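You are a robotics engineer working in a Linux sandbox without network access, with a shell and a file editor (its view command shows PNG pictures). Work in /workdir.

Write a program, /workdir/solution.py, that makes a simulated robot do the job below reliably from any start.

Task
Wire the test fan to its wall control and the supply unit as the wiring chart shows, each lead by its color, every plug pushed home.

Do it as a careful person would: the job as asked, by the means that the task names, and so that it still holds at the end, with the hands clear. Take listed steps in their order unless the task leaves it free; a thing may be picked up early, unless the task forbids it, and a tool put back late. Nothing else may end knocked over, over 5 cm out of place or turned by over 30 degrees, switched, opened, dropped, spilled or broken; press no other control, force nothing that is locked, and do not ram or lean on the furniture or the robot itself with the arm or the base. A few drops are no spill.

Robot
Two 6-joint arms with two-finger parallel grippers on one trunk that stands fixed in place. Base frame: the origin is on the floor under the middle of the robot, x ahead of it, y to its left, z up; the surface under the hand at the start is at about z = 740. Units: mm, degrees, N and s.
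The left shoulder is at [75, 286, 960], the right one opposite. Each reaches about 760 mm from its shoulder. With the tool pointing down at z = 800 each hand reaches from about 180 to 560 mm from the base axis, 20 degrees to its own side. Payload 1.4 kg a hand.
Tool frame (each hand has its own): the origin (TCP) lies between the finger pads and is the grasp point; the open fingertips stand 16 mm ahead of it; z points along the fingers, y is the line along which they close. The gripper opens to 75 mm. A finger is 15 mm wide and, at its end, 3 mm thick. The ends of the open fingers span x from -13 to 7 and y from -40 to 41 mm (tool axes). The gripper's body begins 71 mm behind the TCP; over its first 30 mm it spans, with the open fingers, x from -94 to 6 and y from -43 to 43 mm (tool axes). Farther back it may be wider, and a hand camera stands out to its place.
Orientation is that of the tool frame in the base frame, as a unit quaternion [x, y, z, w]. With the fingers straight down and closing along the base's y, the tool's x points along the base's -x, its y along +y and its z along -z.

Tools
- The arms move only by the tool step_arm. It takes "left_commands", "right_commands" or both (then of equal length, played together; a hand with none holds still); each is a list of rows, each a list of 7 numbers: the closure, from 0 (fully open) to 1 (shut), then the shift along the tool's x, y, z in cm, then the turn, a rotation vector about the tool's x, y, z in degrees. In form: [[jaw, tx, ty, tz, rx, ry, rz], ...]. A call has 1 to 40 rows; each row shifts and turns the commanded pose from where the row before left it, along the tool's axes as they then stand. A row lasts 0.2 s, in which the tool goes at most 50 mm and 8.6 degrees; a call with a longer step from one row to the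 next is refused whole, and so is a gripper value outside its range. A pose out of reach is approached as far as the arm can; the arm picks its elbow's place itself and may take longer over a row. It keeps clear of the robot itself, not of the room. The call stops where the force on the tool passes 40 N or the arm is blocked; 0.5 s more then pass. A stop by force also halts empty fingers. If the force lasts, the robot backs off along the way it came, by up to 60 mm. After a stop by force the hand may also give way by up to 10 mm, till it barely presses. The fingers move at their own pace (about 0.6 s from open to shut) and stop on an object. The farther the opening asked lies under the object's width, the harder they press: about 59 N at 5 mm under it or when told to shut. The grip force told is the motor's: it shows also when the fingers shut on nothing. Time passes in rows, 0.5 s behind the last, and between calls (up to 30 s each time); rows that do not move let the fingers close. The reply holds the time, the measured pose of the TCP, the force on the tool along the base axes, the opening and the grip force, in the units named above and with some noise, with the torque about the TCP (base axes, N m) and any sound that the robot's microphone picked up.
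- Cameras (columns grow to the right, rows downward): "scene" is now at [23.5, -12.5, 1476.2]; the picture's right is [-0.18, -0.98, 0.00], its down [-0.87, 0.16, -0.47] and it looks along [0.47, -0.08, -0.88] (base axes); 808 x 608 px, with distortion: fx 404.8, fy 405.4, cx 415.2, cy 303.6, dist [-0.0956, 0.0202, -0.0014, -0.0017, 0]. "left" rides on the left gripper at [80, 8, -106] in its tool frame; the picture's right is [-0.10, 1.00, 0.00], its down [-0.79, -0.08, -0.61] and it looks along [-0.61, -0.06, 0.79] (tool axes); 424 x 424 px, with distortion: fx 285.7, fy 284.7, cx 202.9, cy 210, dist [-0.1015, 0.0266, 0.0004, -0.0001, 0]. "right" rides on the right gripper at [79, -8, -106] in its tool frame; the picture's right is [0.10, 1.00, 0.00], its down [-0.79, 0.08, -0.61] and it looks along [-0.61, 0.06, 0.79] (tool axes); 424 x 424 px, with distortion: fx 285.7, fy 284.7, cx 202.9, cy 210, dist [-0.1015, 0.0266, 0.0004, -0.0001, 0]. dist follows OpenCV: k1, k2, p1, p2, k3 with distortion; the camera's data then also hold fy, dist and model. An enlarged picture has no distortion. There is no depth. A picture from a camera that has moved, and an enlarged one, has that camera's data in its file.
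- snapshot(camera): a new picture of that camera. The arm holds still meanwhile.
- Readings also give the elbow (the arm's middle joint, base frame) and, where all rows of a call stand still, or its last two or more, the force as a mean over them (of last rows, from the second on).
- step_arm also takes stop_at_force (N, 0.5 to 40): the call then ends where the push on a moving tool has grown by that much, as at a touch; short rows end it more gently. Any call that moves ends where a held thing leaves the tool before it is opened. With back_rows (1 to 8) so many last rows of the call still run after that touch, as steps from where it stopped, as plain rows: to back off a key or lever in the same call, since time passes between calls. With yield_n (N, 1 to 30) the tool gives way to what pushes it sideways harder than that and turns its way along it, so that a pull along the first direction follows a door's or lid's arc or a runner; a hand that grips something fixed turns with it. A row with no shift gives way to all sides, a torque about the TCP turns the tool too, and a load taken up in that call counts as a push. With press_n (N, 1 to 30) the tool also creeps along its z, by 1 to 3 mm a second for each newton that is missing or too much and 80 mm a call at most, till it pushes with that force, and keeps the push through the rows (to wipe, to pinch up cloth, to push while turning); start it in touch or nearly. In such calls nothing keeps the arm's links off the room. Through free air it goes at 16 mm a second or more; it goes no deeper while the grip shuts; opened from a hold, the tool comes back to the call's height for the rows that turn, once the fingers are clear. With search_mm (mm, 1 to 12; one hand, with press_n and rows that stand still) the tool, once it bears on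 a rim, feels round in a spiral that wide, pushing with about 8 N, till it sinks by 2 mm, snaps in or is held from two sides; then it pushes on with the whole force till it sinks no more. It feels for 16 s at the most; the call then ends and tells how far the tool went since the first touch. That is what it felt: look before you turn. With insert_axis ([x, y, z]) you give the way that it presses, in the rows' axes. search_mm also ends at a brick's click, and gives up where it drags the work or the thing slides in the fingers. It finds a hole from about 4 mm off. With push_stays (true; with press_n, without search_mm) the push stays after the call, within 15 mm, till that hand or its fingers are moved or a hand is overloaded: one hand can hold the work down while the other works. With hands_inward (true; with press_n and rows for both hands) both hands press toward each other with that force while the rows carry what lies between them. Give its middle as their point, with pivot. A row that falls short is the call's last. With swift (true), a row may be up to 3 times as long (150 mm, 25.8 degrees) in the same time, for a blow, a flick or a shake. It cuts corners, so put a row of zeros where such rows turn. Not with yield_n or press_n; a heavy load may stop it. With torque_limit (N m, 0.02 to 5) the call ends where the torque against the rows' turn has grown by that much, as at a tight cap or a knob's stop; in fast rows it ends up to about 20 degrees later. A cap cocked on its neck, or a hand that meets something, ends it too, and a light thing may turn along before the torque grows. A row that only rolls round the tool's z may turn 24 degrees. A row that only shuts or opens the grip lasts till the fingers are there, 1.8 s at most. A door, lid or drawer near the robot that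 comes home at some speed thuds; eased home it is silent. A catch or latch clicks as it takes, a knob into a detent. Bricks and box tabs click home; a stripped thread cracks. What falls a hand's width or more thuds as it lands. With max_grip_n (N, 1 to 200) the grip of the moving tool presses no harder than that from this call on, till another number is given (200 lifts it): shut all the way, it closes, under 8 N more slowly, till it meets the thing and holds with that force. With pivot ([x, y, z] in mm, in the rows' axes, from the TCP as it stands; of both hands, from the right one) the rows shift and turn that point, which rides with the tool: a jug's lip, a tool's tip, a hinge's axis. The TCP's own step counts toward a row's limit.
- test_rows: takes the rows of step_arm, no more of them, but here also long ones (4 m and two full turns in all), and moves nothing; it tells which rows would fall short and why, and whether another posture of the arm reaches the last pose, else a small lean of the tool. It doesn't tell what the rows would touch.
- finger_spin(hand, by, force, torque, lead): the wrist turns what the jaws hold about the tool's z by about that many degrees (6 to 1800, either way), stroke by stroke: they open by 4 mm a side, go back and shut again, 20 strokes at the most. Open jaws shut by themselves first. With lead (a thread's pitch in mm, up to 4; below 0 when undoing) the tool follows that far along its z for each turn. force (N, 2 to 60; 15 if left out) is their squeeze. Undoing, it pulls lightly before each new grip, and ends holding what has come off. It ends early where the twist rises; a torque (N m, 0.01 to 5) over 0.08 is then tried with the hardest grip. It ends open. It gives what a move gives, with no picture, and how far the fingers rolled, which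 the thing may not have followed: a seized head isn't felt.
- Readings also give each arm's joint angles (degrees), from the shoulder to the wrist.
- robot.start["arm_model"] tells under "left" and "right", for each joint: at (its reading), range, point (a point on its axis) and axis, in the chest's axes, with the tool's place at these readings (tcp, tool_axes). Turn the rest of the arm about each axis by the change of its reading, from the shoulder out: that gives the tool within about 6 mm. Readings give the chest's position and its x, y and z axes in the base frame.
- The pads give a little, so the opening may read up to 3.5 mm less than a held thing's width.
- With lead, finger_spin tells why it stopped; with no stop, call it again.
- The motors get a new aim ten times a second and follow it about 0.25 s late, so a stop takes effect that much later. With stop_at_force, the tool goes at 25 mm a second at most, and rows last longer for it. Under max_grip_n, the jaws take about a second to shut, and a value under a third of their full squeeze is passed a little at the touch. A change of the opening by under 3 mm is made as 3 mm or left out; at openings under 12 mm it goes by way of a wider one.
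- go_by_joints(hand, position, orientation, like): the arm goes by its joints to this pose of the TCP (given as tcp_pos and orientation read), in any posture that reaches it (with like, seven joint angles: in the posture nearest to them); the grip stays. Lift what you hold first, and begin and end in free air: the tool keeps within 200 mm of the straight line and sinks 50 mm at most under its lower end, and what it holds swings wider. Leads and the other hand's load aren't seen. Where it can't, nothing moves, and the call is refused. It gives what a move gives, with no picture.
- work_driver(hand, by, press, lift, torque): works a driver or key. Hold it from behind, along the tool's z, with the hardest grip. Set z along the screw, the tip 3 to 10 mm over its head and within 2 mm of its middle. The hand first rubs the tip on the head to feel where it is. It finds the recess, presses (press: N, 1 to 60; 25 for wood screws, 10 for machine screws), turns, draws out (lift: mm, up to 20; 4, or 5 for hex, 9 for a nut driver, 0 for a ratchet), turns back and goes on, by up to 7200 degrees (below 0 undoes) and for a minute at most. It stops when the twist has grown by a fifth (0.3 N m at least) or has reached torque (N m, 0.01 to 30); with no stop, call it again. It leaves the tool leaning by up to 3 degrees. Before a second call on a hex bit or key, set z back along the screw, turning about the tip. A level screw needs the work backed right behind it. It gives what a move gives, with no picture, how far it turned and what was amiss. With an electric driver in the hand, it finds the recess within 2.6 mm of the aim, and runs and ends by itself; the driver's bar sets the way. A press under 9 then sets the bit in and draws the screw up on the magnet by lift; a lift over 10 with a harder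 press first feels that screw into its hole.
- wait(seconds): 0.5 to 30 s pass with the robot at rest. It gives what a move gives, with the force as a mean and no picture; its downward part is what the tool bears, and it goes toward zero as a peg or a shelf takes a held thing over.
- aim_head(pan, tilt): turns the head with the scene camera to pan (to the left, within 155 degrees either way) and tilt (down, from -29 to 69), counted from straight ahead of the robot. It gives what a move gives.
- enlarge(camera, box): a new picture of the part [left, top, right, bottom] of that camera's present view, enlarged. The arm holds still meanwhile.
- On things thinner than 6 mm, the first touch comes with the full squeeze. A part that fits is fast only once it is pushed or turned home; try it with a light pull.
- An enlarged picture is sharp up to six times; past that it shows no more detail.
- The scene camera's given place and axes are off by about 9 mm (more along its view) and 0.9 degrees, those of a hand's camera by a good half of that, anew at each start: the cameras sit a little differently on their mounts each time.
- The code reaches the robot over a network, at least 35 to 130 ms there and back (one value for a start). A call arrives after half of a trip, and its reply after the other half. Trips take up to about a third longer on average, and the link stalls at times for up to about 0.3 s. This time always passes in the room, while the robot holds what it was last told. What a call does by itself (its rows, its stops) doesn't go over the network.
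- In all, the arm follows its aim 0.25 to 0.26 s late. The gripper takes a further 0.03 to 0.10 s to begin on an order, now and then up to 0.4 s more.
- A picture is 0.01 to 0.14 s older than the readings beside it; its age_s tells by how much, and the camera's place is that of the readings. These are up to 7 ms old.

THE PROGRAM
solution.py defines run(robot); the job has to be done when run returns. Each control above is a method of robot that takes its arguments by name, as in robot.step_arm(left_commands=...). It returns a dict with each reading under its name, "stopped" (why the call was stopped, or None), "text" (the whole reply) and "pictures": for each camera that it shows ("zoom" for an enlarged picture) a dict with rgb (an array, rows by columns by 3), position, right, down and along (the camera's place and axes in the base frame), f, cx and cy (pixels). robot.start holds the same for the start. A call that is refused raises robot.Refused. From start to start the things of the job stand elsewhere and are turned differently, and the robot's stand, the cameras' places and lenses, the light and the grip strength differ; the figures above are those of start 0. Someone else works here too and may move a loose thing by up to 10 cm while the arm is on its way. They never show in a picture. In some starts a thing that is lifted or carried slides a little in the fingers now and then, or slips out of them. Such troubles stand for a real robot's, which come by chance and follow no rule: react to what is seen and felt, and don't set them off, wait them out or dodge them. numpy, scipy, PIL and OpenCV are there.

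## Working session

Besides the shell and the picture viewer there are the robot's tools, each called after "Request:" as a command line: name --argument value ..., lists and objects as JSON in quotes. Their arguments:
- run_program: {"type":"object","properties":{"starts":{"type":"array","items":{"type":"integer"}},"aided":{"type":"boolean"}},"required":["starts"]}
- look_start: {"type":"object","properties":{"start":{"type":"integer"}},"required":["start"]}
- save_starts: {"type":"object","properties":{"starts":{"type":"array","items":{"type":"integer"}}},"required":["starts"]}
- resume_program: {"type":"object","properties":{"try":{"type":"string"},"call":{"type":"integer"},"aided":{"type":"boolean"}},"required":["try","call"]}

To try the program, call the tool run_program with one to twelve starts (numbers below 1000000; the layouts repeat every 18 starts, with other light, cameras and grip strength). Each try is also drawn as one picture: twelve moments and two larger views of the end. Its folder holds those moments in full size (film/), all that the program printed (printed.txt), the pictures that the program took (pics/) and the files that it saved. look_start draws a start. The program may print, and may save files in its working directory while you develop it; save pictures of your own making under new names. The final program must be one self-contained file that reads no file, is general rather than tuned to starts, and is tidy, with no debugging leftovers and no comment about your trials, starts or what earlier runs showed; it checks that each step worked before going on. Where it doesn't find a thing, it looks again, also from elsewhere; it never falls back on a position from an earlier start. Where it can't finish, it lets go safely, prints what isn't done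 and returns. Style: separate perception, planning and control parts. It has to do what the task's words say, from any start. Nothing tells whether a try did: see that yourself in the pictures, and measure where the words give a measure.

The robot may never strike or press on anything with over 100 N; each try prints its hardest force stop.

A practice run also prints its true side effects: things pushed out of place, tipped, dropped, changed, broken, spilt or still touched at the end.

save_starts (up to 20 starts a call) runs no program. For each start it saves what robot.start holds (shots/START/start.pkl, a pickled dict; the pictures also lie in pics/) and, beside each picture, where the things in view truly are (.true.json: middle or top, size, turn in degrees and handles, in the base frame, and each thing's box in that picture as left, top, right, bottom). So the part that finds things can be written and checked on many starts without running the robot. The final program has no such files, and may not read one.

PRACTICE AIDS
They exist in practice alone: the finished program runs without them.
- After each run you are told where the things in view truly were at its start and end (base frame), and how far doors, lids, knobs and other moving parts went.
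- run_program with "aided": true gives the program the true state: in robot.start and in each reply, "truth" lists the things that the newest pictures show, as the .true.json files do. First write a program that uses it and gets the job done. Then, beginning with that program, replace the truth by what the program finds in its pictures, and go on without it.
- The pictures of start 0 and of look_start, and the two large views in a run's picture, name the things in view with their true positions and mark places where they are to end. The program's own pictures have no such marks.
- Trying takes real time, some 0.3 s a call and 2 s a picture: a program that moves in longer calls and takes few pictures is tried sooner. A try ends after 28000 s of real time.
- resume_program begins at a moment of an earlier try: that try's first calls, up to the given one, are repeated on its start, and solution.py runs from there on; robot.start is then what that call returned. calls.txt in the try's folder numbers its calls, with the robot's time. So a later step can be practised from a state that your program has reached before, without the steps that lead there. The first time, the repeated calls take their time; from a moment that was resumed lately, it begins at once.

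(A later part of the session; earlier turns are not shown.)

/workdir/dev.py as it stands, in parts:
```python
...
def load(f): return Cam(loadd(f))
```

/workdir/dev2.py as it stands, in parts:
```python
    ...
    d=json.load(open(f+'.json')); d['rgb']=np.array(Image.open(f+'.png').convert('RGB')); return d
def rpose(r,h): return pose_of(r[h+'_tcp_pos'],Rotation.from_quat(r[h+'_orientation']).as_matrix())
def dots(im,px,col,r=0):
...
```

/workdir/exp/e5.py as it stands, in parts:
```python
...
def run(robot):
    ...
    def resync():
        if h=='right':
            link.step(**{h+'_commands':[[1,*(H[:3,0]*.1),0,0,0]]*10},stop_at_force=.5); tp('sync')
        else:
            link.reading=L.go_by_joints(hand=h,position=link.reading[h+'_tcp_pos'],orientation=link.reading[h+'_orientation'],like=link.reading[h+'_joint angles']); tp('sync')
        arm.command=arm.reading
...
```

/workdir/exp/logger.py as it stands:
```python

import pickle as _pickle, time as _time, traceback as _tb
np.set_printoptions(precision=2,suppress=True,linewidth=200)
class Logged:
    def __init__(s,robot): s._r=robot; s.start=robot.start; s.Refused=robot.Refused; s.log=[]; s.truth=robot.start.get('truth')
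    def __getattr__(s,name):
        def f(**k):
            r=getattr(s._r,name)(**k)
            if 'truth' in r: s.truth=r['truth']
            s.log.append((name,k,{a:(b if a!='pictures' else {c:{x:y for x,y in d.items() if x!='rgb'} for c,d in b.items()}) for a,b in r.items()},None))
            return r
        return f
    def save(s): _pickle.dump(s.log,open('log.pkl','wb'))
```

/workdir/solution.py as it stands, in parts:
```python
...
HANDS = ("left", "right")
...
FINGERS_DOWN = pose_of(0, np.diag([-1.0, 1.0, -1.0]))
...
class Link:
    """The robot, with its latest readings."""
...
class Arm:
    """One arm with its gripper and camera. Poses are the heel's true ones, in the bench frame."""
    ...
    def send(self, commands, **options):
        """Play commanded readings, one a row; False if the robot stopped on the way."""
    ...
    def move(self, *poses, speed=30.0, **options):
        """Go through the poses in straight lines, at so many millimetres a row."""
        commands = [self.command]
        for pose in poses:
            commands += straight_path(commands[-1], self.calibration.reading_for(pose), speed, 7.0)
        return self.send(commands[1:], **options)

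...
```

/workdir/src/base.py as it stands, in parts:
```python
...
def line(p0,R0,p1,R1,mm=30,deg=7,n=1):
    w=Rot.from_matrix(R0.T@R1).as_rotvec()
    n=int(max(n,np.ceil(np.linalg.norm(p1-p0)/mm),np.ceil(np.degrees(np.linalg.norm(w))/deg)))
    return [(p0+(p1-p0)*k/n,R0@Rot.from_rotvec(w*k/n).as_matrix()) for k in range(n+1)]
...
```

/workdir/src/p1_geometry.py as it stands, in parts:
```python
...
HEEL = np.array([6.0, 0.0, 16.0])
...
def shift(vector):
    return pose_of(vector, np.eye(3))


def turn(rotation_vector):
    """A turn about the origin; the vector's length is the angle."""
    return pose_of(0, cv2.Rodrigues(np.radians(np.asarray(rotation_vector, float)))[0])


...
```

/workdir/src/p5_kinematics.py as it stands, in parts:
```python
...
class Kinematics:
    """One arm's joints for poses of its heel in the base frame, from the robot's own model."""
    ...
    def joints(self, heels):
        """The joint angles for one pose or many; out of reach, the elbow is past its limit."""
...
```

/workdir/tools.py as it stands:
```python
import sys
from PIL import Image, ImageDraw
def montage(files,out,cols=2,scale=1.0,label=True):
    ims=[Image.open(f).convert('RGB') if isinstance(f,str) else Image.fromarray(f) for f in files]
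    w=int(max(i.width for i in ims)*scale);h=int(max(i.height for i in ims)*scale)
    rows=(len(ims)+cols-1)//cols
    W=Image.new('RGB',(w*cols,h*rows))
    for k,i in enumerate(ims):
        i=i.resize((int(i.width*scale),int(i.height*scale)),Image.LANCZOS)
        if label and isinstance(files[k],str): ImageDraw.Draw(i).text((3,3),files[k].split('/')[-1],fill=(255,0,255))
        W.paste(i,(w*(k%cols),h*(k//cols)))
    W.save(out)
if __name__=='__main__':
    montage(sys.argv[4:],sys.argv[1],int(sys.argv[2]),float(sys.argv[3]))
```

Request:
resume_program --try "008_start5" --call 196 --aided true

```text
start 5: the program ran to its end; ended at 212 s after 24 calls; force stops 0; side effects: none; picture: runs/009_start5/film.png
truly, at the start (base frame, mm): green test lead middle [413.0, 7.0, 742.0]; green lead plug middle [399.0, 334.0, 746.0], turned -179.0 degrees; green lead plug middle [438.0, -321.0, 746.0], turned -177.0 degrees; white test lead middle [367.0, 9.0, 742.0]; white lead plug middle [364.0, 300.0, 746.0], turned -160.0 degrees; white lead plug middle [371.0, -282.0, 746.0], turned -177.0 degrees; red test lead middle [422.0, 73.0, 746.0]; red lead plug middle [464.0, 311.0, 746.0], turned -7.0 degrees; red lead plug middle [393.0, -166.0, 746.0], turned 178.0 degrees; black test lead middle [473.0, -99.0, 743.0]; black lead plug middle [398.0, 87.0, 746.0], turned 78.0 degrees; black lead plug middle [530.0, -292.0, 746.0], turned 11.0 degrees; blue test lead middle [510.0, 118.0, 743.0]; blue lead plug middle [496.0, 319.0, 746.0], turned -169.0 degrees; blue lead plug middle [523.0, -82.0, 746.0], turned -2.0 degrees
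truly, at the end (base frame, mm): green test lead middle [458.0, -17.0, 746.0]; green lead plug middle [421.0, 255.0, 746.0], turned -153.0 degrees; green lead plug middle [501.0, -278.0, 747.0], turned 55.0 degrees; white test lead middle [378.0, 20.0, 749.0]; white lead plug middle [526.0, 195.0, 784.0], turned 135.0 degrees; white lead plug middle [370.0, -257.0, 746.0], turned -1.0 degrees; red test lead middle [431.0, 51.0, 743.0]; red lead plug middle [459.0, 290.0, 747.0], turned 49.0 degrees; red lead plug middle [382.0, -183.0, 746.0], turned 36.0 degrees; black test lead middle [435.0, -50.0, 757.0]; black lead plug middle [533.0, 65.0, 785.0], turned -90.0 degrees; black lead plug middle [490.0, -219.0, 746.0], turned -139.0 degrees; blue test lead middle [510.0, 118.0, 743.0]; blue lead plug middle [496.0, 319.0, 746.0], turned -164.0 degrees; blue lead plug middle [523.0, -82.0, 746.0], turned -8.0 degrees; wiring chart middle [747.0, 44.0, 873.0], turned -82.0 degrees
re': [458.0, -17.0, 746.0], 'corners': [[441.0, -224.0, 745.0], [481.0, -265.0, 749.0], [433.0, 234.0, 747.0], [433.0, 234.0, 747.0]], 'top_z': 750.0}, {'name': 'green lead plug', 'centre': [421.0, 255.0, 746.0], 'size': [12.0, 12.0, 52.0], 'yaw': -153.0, 'tilt': 89, 'foot_top_z': [738.0, 755.0]}, {'name': 'green lead plug', 'centre': [501.0, -278.0, 747.0], 'size': [12.0, 12.0, 52.0], 'yaw': 55.0, 'tilt': 86, 'foot_top_z': [738.0, 755.0]}, {'name': 'white test lead', 'centre': [378.0, 20.0, 749.0], 'corners': [[370.0, -233.0, 746.0], [370.0, -233.0, 746.0], [502.0, 195.0, 783.0], [379.0, 159.0, 749.0]], 'top_z': 783.0}, {'name': 'white lead plug', 'centre': [526.0, 195.0, 784.0], 'size': [12.0, 12.0, 52.0], 'yaw': 135.0, 'tilt': 92, 'foot_top_z': [777.0, 791.0]}, {'name': 'white lead plug',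 'centre': [370.0, -257.0, 746.0], 'size': [12.0, 12.0, 52.0], 'yaw': -1.0, 'tilt': 90, 'foot_top_z': [739.0, 753.0]}, {'name': 'red test lead', 'centre': [431.0, 51.0, 743.0], 'corners': [[389.0, -160.0, 746.0], [389.0, -160.0, 746.0], [455.0, 267.0, 745.0], [455.0, 267.0, 745.0]], 'top_z': 746.0}, {'name': 'red lead plug', 'centre': [459.0, 290.0, 747.0], 'size': [12.0, 12.0, 52.0], 'yaw': 49.0, 'tilt': 95, 'foot_top_z': [739.0, 756.0]}, {'name': 'red lead plug', 'centre': [382.0, -183.0, 746.0], 'size': [12.0, 12.0, 52.0], 'yaw': 36.0, 'tilt': 90, 'foot_top_z': [740.0, 752.0]}, {'name': 'black test lead', 'centre': [435.0, -50.0, 757.0], 'corners': [[471.0, -197.0, 746.0], [475.0, -201.0, 746.0], [509.0, 65.0, 785.0], [449.0, 56.0, 774.0]], 'top_z': 785.0}, {'name': 'black lead plug', 'centre': [533.0, 65.0, 785.0], 'size': [12.0, 12.0, 52.0], 'yaw': -90.0, 'tilt': 90, 'foot_top_z': [778.0, 792.0]}, {'name': 'black lead plug', 'centre': [490.0, -219.0, 746.0], 'size': [12.0, 12.0, 52.0], 'yaw': -139.0, 'tilt': 90, 'foot_top_z': [740.0, 752.0]}, {'name': 'blue test lead', 'centre': [510.0, 118.0, 743.0], 'corners': [[498.0, 295.0, 746.0], [521.0, -58.0, 746.0], [521.0, -58.0, 746.0], [498.0, 295.0, 746.0]], 'top_z': 746.0}, {'name': 'blue lead plug', 'centre': [496.0, 319.0, 746.0], 'size': [12.0, 12.0, 52.0], 'yaw': -164.0, 'tilt': 90, 'foot_top_z': [740.0, 752.0]}, {'name': 'blue lead plug', 'centre': [523.0, -82.0, 746.0], 'size': [12.0, 12.0, 52.0], 'yaw': -8.0, 'tilt': 90, 'foot_top_z': [740.0, 752.0]}, {'name': 'wiring chart', 'centre': [747.0, 44.0, 873.0], 'size': [420.0, 193.0, 265.0], 'yaw': -82.0, 'tilt': 0, 'foot_top_z': [740.0, 1005.0]}], 'pictures': {}}
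```

Request:
resume_program --try "008_start14" --call 45 --aided true

```text
start 14: the program ran to its end; ended at 87 s after 34 calls; force stops 0; side effects: none; picture: runs/010_start14/film.png
truly, at the start (base frame, mm): green test lead middle [332.0, 56.0, 742.0]; green lead plug middle [326.0, 387.0, 746.0], turned -173.0 degrees; green lead plug middle [341.0, -274.0, 746.0], turned 177.0 degrees; white test lead middle [359.0, 39.0, 744.0]; white lead plug middle [424.0, 322.0, 746.0], turned 175.0 degrees; white lead plug middle [300.0, -242.0, 746.0], turned -1.0 degrees; red test lead middle [300.0, 79.0, 743.0]; red lead plug middle [295.0, 319.0, 746.0], turned -80.0 degrees; red lead plug middle [291.0, -162.0, 746.0], turned -164.0 degrees; black test lead middle [398.0, 3.0, 743.0]; black lead plug middle [350.0, 197.0, 746.0], turned 6.0 degrees; black lead plug middle [430.0, -195.0, 746.0], turned 3.0 degrees; blue test lead middle [395.0, 15.0, 744.0]; blue lead plug middle [427.0, 212.0, 746.0], turned 177.0 degrees; blue lead plug middle [352.0, -182.0, 746.0], turned -8.0 degrees; wiring chart middle [638.0, 44.0, 873.0], turned -94.0 degrees
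truly, at the end (base frame, mm): green test lead middle [332.0, 56.0, 742.0]; green lead plug middle [326.0, 387.0, 746.0], turned -174.0 degrees; green lead plug middle [341.0, -274.0, 746.0], turned 180.0 degrees; white test lead middle [342.0, 51.0, 745.0]; white lead plug middle [418.0, -124.0, 750.0], turned -85.0 degrees; red test lead middle [299.0, 79.0, 743.0]; red lead plug middle [291.0, -162.0, 746.0], turned 179.0 degrees; black test lead middle [398.0, 3.0, 743.0]; black lead plug middle [430.0, -195.0, 746.0], turned 1.0 degrees; blue test lead middle [395.0, 15.0, 744.0]; blue lead plug middle [352.0, -182.0, 746.0], turned -8.0 degrees; wiring chart middle [638.0, 44.0, 873.0], turned -94.0 degrees
e': [332.0, 56.0, 742.0], 'corners': [[327.0, 363.0, 746.0], [342.0, -250.0, 746.0], [342.0, -250.0, 746.0], [327.0, 363.0, 746.0]], 'top_z': 746.0}, {'name': 'green lead plug', 'centre': [326.0, 387.0, 746.0], 'size': [12.0, 12.0, 52.0], 'yaw': -174.0, 'tilt': 90, 'foot_top_z': [740.0, 752.0]}, {'name': 'green lead plug', 'centre': [341.0, -274.0, 746.0], 'size': [12.0, 12.0, 52.0], 'yaw': 180.0, 'tilt': 90, 'foot_top_z': [740.0, 752.0]}, {'name': 'white test lead', 'centre': [342.0, 51.0, 745.0], 'corners': [[287.0, -89.0, 746.0], [394.0, -122.0, 749.0], [425.0, 283.0, 746.0], [425.0, 283.0, 746.0]], 'top_z': 749.0}, {'name': 'white lead plug', 'centre': [427.0, 306.0, 746.0], 'size': [12.0, 12.0, 52.0], 'yaw': -5.0, 'tilt': 90, 'foot_top_z': [739.0, 753.0]}, {'name': 'white lead plug', 'centre': [418.0, -124.0, 750.0], 'size': [12.0, 12.0, 52.0], 'yaw': -85.0, 'tilt': 91, 'foot_top_z': [743.0, 757.0]}, {'name': 'red test lead', 'centre': [299.0, 79.0, 743.0], 'corners': [[295.0, 295.0, 746.0], [293.0, -138.0, 746.0], [293.0, -138.0, 746.0], [295.0, 295.0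, 746.0]], 'top_z': 746.0}, {'name': 'red lead plug', 'centre': [295.0, 319.0, 746.0], 'size': [12.0, 12.0, 52.0], 'yaw': -16.0, 'tilt': 90, 'foot_top_z': [740.0, 752.0]}, {'name': 'red lead plug', 'centre': [291.0, -162.0, 746.0], 'size': [12.0, 12.0, 52.0], 'yaw': 179.0, 'tilt': 90, 'foot_top_z': [740.0, 752.0]}, {'name': 'black test lead', 'centre': [398.0, 3.0, 743.0], 'corners': [[355.0, 174.0, 746.0], [427.0, -171.0, 746.0], [427.0, -171.0, 746.0], [355.0, 174.0, 746.0]], 'top_z': 746.0}, {'name': 'black lead plug', 'centre': [350.0, 197.0, 746.0], 'size': [12.0, 12.0, 52.0], 'yaw': -124.0, 'tilt': 90, 'foot_top_z': [740.0, 752.0]}, {'name': 'black lead plug', 'centre': [430.0, -195.0, 746.0], 'size': [12.0, 12.0, 52.0], 'yaw': 1.0, 'tilt': 90, 'foot_top_z': [740.0, 752.0]}, {'name': 'blue test lead', 'centre': [395.0, 15.0, 744.0], 'corners': [[355.0, -158.0, 746.0], [355.0, -158.0, 746.0], [426.0, 188.0, 746.0], [426.0, 188.0, 746.0]], 'top_z': 747.0}, {'name': 'blue lead plug', 'centre': [427.0, 212.0, 746.0], 'size': [12.0, 12.0, 52.0], 'yaw': 177.0, 'tilt': 90, 'foot_top_z': [739.0, 753.0]}, {'name': 'blue lead plug', 'centre': [352.0, -182.0, 746.0], 'size': [12.0, 12.0, 52.0], 'yaw': -8.0, 'tilt': 90, 'foot_top_z': [739.0, 753.0]}, {'name': 'wiring chart', 'centre': [638.0, 44.0, 873.0], 'size': [420.0, 193.0, 265.0], 'yaw': -94.0, 'tilt': 0, 'foot_top_z': [740.0, 1005.0]}], 'pictures': {}}
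```

```bash
cd /workdir; for d in 009_start5 010_start14; do cut -c1-420 runs/$d/printed.txt | sed "s/'truth'.*//"; done
```

```text
model True
start 175.4 [ 0. -0.  0.] [ 1.2  1.5 -1.3] None [514.0, -234.0, 784.0] ['stops so far: 1']
searched 195.6 [  5.1   2.2 -17.8] [ 0.8 17.8 -2.5] [-16.3, -2.37, 5.7] [518.0, -235.0, 767.0] ['the right tool went since the first touch: [0.6, -1.6, 2.5]', 'stops so far: 1']
still 196.9 [  5.1   2.2 -17.8] [ 0.8 17.8 -2.5] [-15.75, -5.58, 2.35] [518.0, -235.0, 767.0] ['stops so far: 1']
sync 197.9 [ -2.3  -1.2 -19.6] [ 0.1 19.6 -2.8] None [515.0, -235.0, 766.0] ['stops so far: 1', 'stopped in row 2 (right hand): the force on the tool changed by as much as was asked; the ']
push8 200.2 [  5.6  -2.6 -17.7] [ 0.2 17.8 -2.6] [-14.27, -2.04, 0.6] [518.0, -235.0, 767.0] ['stops so far: 1']
      lag 71 13.5
push12 202.1 [  7.9  -3.1 -17.3] [ 0.  17.1 -2.5] [-15.91, -1.19, 0.55] [518.0, -236.0, 767.0] ['stops so far: 1']
      lag 116 22.0
push15 203.8 [  9.2  -3.1 -16.6] [-0.  16.7 -2.4] [-19.95, -1.02, -1.24] [519.0, -236.0, 767.0] ['stops so far: 1']
      lag 146 27.8
push18 205.5 [ 11.3  -3.5 -16.6] [-0.2 15.6 -2. ] [-19.48, -1.18, -0.66] [520.0, -236.0, 766.0] ['stops so far: 1']
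      lag 176 32.9
push20 207.1 [ -6.5  -4.1 -21.1] [-0.6 19.2 -1.7] [-8.77, 1.44, 0.53] [511.0, -237.0, 765.0] ['stops so far: 2', 'stopped in row 4 (right hand): the arm was blocked; the commanded pose is now the measured']
away 211.3 [-9.5 -8.7 44.3] [-0.2 12.7 -2.9] None [490.0, -219.0, 746.0] ['stops so far: 2']
lag [-15.99  -0.36  -0.45] [-0.54  4.    0.19]
{'stopped': None, 'text': 'every row is in reach', 'every row is in reach': '', 
{'stopped': None, 'text': "right hand would fall short: row 2 (row 2: the arm can't take that pose from this posture; short by 258.0 mm and 0.0 degrees; no clear posture reaches the last pose from here)", 'right hand would fall short': "row 2 (row 2: the arm can't take that pose from this posture; short by 258.0 mm and 0.0 degrees; no clear posture reaches the last pose from here)", 
model True
start 44.4 [0. 0. 0.] [-4.2  0.3  1. ] None [415.0, -104.0, 784.0] []
searched 63.8 [11.9 -1.8 -7.1] [-0.4 10.7 -4.6] [-11.65, 2.4, 1.9] [420.0, -109.0, 780.0] ['the left tool went since the first touch: [2.3, 0.8, -0.8]']
still 65.0 [11.9 -1.7 -7.1] [-0.4 10.7 -4.6] [-10.62, -3.06, 2.1] [420.0, -109.0, 780.0] []
sync 65.9 [ 6.7 -3.9 -7.6] [-0.3 11.5 -5.2] None [419.0, -108.0, 780.0] []
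push8 67.9 [10.5 -1.2 -7. ] [-0.1 10.7 -4.9] [-12.96, 6.66, -0.13] [420.0, -108.0, 780.0] []
      lag 58 10.8
push12 69.5 [12.4  0.2 -6.1] [-0.2 10.2 -4.8] [-11.73, -1.39, 0.4] [420.0, -107.0, 780.0] []
      lag 89 16.9
push15 71.0 [13.6  1.1 -5.6] [-0.4  9.9 -4.6] [-11.67, -5.02, 0.68] [420.0, -107.0, 780.0] []
      lag 113 21.4
push18 72.4 [15.2  2.3 -5.1] [-0.5  9.4 -4.7] [-12.15, -9.42, 0.45] [420.0, -107.0, 780.0] []
      lag 135 25.7
push20 73.9 [15.8  2.9 -4.9] [-0.6  9.4 -4.5] [-23.11, 3.95, -0.65] [420.0, -107.0, 780.0] []
      lag 151 29.0
push22 75.3 [17.   3.6 -4.9] [-0.8  9.  -4.4] [-20.12, -3.6, 0.77] [420.0, -107.0, 780.0] []
      lag 166 31.7
push23 76.8 [17.6  4.  -4.6] [-0.9  8.8 -4.3] [-20.85, -5.11, 0.96] [420.0, -107.0, 780.0] []
      lag 174 33.2
push24 78.2 [17.8  4.3 -4.6] [-1.   8.7 -4.4] [-21.98, -4.09, 0.38] [420.0, -107.0, 780.0] []
      lag 181 34.9
push25 79.6 [18.4  4.6 -4.5] [-1.2  8.5 -4.3] [-20.04, -7.52, 1.42] [420.0, -107.0, 780.0] []
      lag 188 36.3
push26 81.1 [18.8  4.8 -4.2] [-1.2  8.3 -4.5] [-23.13, -6.41, 0.99] [420.0, -107.0, 779.0] []
      lag 196 37.9
away 86.5 [-11.6   5.7  53.2] [-1.5  8.2 -4.7] None [418.0, -124.0, 750.0] []
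lag [-5.77 -1.81  2.86] [ 0.07  0.9  -0.6 ]
{'stopped': None, 'text': 'every row is in reach', 'every row is in reach': '', 
{'stopped': None, 'text': "left hand would fall short: row 2 (row 2: the arm can't take that pose from this posture; short by 318.0 mm and 0.0 degrees; no clear posture reaches the last pose from here)", 'left hand would fall short': "row 2 (row 2: the arm can't take that pose from this posture; short by 318.0 mm and 0.0 degrees; no clear posture reaches the last pose from here)", 
```

```bash
cd /workdir
cat > /tmp/t1.py <<'E'
exec(open('dev2.py').read())
W=260
im=np.full((W*4,W*6,3),255,np.uint8)
for row,(s,h) in enumerate(((0,'right'),(5,'right'),(7,'right'),(14,'left'))):
    st=pickle.load(open(f'shots/{s}/start.pkl','rb')); K=Kinematics(st,h); cmd=rpose(st,h); lq=K.joints(cmd@shift(HEEL))
    for j in range(6):
        for g in(-1,-.5,0,.5,1):
            c=(200,200,200) if g else (0,0,0)
            cv2.line(im,(j*W+5,row*W+W//2+int(g*90)),(j*W+W-5,row*W+W//2+int(g*90)),c);cv2.line(im,(j*W+W//2+int(g*90),row*W+5),(j*W+W//2+int(g*90),row*W+W-5),c)
    for i,(n,kw,r,_) in enumerate(pickle.load(open(f'runs/008_start{s}/log.pkl','rb'))):
        if r['stopped'] or 'out of reach' in r['text']: break
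        if n=='step_arm' and h+'_commands' in kw:
            for x in kw[h+'_commands']: cmd=cmd@shift(np.array(x[1:4])*10)@turn(x[4:])
            q=K.joints(rpose(r,h)@shift(HEEL)); qc=K.joints(cmd@shift(HEEL))
            if np.abs(qc-q).max()<1.4:
                for j in range(6): cv2.circle(im,(int(j*W+W/2+np.clip(q[j]-lq[j],-1.35,1.35)*90),int(row*W+W/2-(qc[j]-q[j])*90)),3,(255,0,0) if np.abs(q-lq).max()>3 else (0,0,255),-1)
            lq=q
Image.fromarray(im).resize((1170,780),Image.LANCZOS).save('pics/m.png')
E
python3 /tmp/t1.py
```

```text
(no output)
```

View /workdir/pics/m.png

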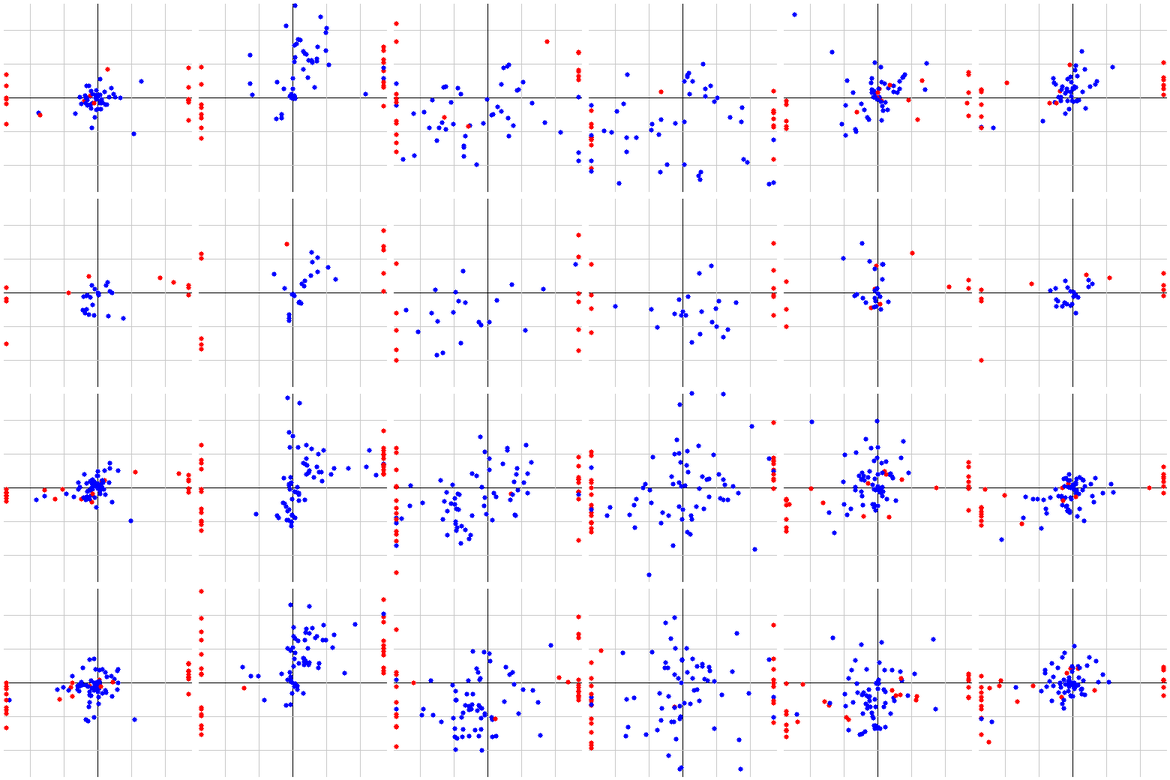

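```bash
cd /workdir; cat > exp/e6.py <<'E'

def run(robot):
    L=Logged(robot); link=Link(L); arms={h:Arm(link,h) for h in HANDS}
    arms['left'].move(shift((230,320,1000))@FINGERS_DOWN)
    a=arms['right']; K=a.kinematics
    a.move(shift((400,-100,900))@turn(-Y*40)@FINGERS_DOWN)
    for i in range(8): link.reading=L.wait(seconds=.5)
    for i in range(8): a.send([a.command])
    for d,n in((X*.5,20),(-X*.5,20),(Y*.5,16),(-Y*.5,16),(Z*.5,16),(-Z*.5,16),(X*2,8),(-X*2,8)):
        for i in range(n): a.send([shift(d)@a.command])
    L.save()
E
cat src/p*.py exp/logger.py exp/e6.py > solution.py
```

```text
(no output)
```

Request:
run_program --starts '[5]' --aided true

```text
start 5: the program ran to its end; ended at 116 s after 138 calls; force stops 0; side effects: none; picture: runs/011_start5/film.png
truly, at the start (base frame, mm): green test lead middle [413.0, 7.0, 742.0]; green lead plug middle [399.0, 334.0, 746.0], turned -179.0 degrees; green lead plug middle [438.0, -321.0, 746.0], turned -177.0 degrees; white test lead middle [367.0, 9.0, 742.0]; white lead plug middle [364.0, 300.0, 746.0], turned -160.0 degrees; white lead plug middle [371.0, -282.0, 746.0], turned -177.0 degrees; red test lead middle [422.0, 73.0, 746.0]; red lead plug middle [464.0, 311.0, 746.0], turned -7.0 degrees; red lead plug middle [393.0, -166.0, 746.0], turned 178.0 degrees; black test lead middle [473.0, -99.0, 743.0]; black lead plug middle [398.0, 87.0, 746.0], turned 78.0 degrees; black lead plug middle [530.0, -292.0, 746.0], turned 11.0 degrees; blue test lead middle [510.0, 118.0, 743.0]; blue lead plug middle [496.0, 319.0, 746.0], turned -169.0 degrees; blue lead plug middle [523.0, -82.0, 746.0], turned -2.0 degrees
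truly, at the end (base frame, mm): green test lead middle [413.0, 7.0, 742.0]; green lead plug middle [399.0, 334.0, 746.0], turned -179.0 degrees; white test lead middle [367.0, 9.0, 742.0]; white lead plug middle [364.0, 300.0, 746.0], turned -160.0 degrees; white lead plug middle [371.0, -282.0, 746.0], turned -177.0 degrees; red test lead middle [422.0, 73.0, 746.0]; red lead plug middle [464.0, 311.0, 746.0], turned -7.0 degrees; red lead plug middle [393.0, -166.0, 746.0], turned 178.0 degrees; black test lead middle [473.0, -99.0, 743.0]; black lead plug middle [398.0, 87.0, 746.0], turned 78.0 degrees; black lead plug middle [530.0, -292.0, 746.0], turned 11.0 degrees; blue test lead middle [510.0, 118.0, 743.0]; blue lead plug middle [496.0, 319.0, 746.0], turned -169.0 degrees; blue lead plug middle [523.0, -82.0, 746.0], turned -2.0 degrees; wiring chart middle [747.0, 44.0, 873.0], turned -82.0 degrees
```

```bash
cd /workdir; cat > exp/plotq.py <<'E'
exec(open('dev2.py').read())
d=sys.argv[1]; s=int(d.split('start')[1]); h='right'
st=pickle.load(open(f'shots/{s}/start.pkl','rb')); K=Kinematics(st,h); cmd=rpose(st,h); R=[]
for i,(n,kw,r,_) in enumerate(pickle.load(open(d+'/log.pkl','rb'))):
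    for x in kw.get(h+'_commands',[]): cmd=cmd@shift(np.array(x[1:4])*10)@turn(x[4:])
    if i and h+'_tcp_pos' in r: R.append([np.r_[K.joints(cmd@shift(HEEL)),cmd[:3,3]],np.r_[np.array(r[h+'_joint angles'])[[0,1,3,4,5,6]],r[h+'_tcp_pos']]])
R=np.array(R); im=np.full((9*110,1150,3),255,np.uint8)
for j in range(9):
    lo,hi=R[:,:,j].min(),R[:,:,j].max()
    cv2.putText(im,'%s %.1f'%('123456xyz'[j],hi-lo),(0,j*110+15),0,.45,(0,0,0))
    for k,c in((0,(0,0,255)),(1,(255,0,0))): cv2.polylines(im,[np.c_[50+np.arange(len(R))*1090/len(R),j*110+105-(R[:,k,j]-lo)/(hi-lo)*100].astype(np.int32)],False,c,1,cv2.LINE_AA)
Image.fromarray(im).save('pics/m.png')
E
python3 exp/plotq.py runs/011_start5
```

```text
(no output)
```

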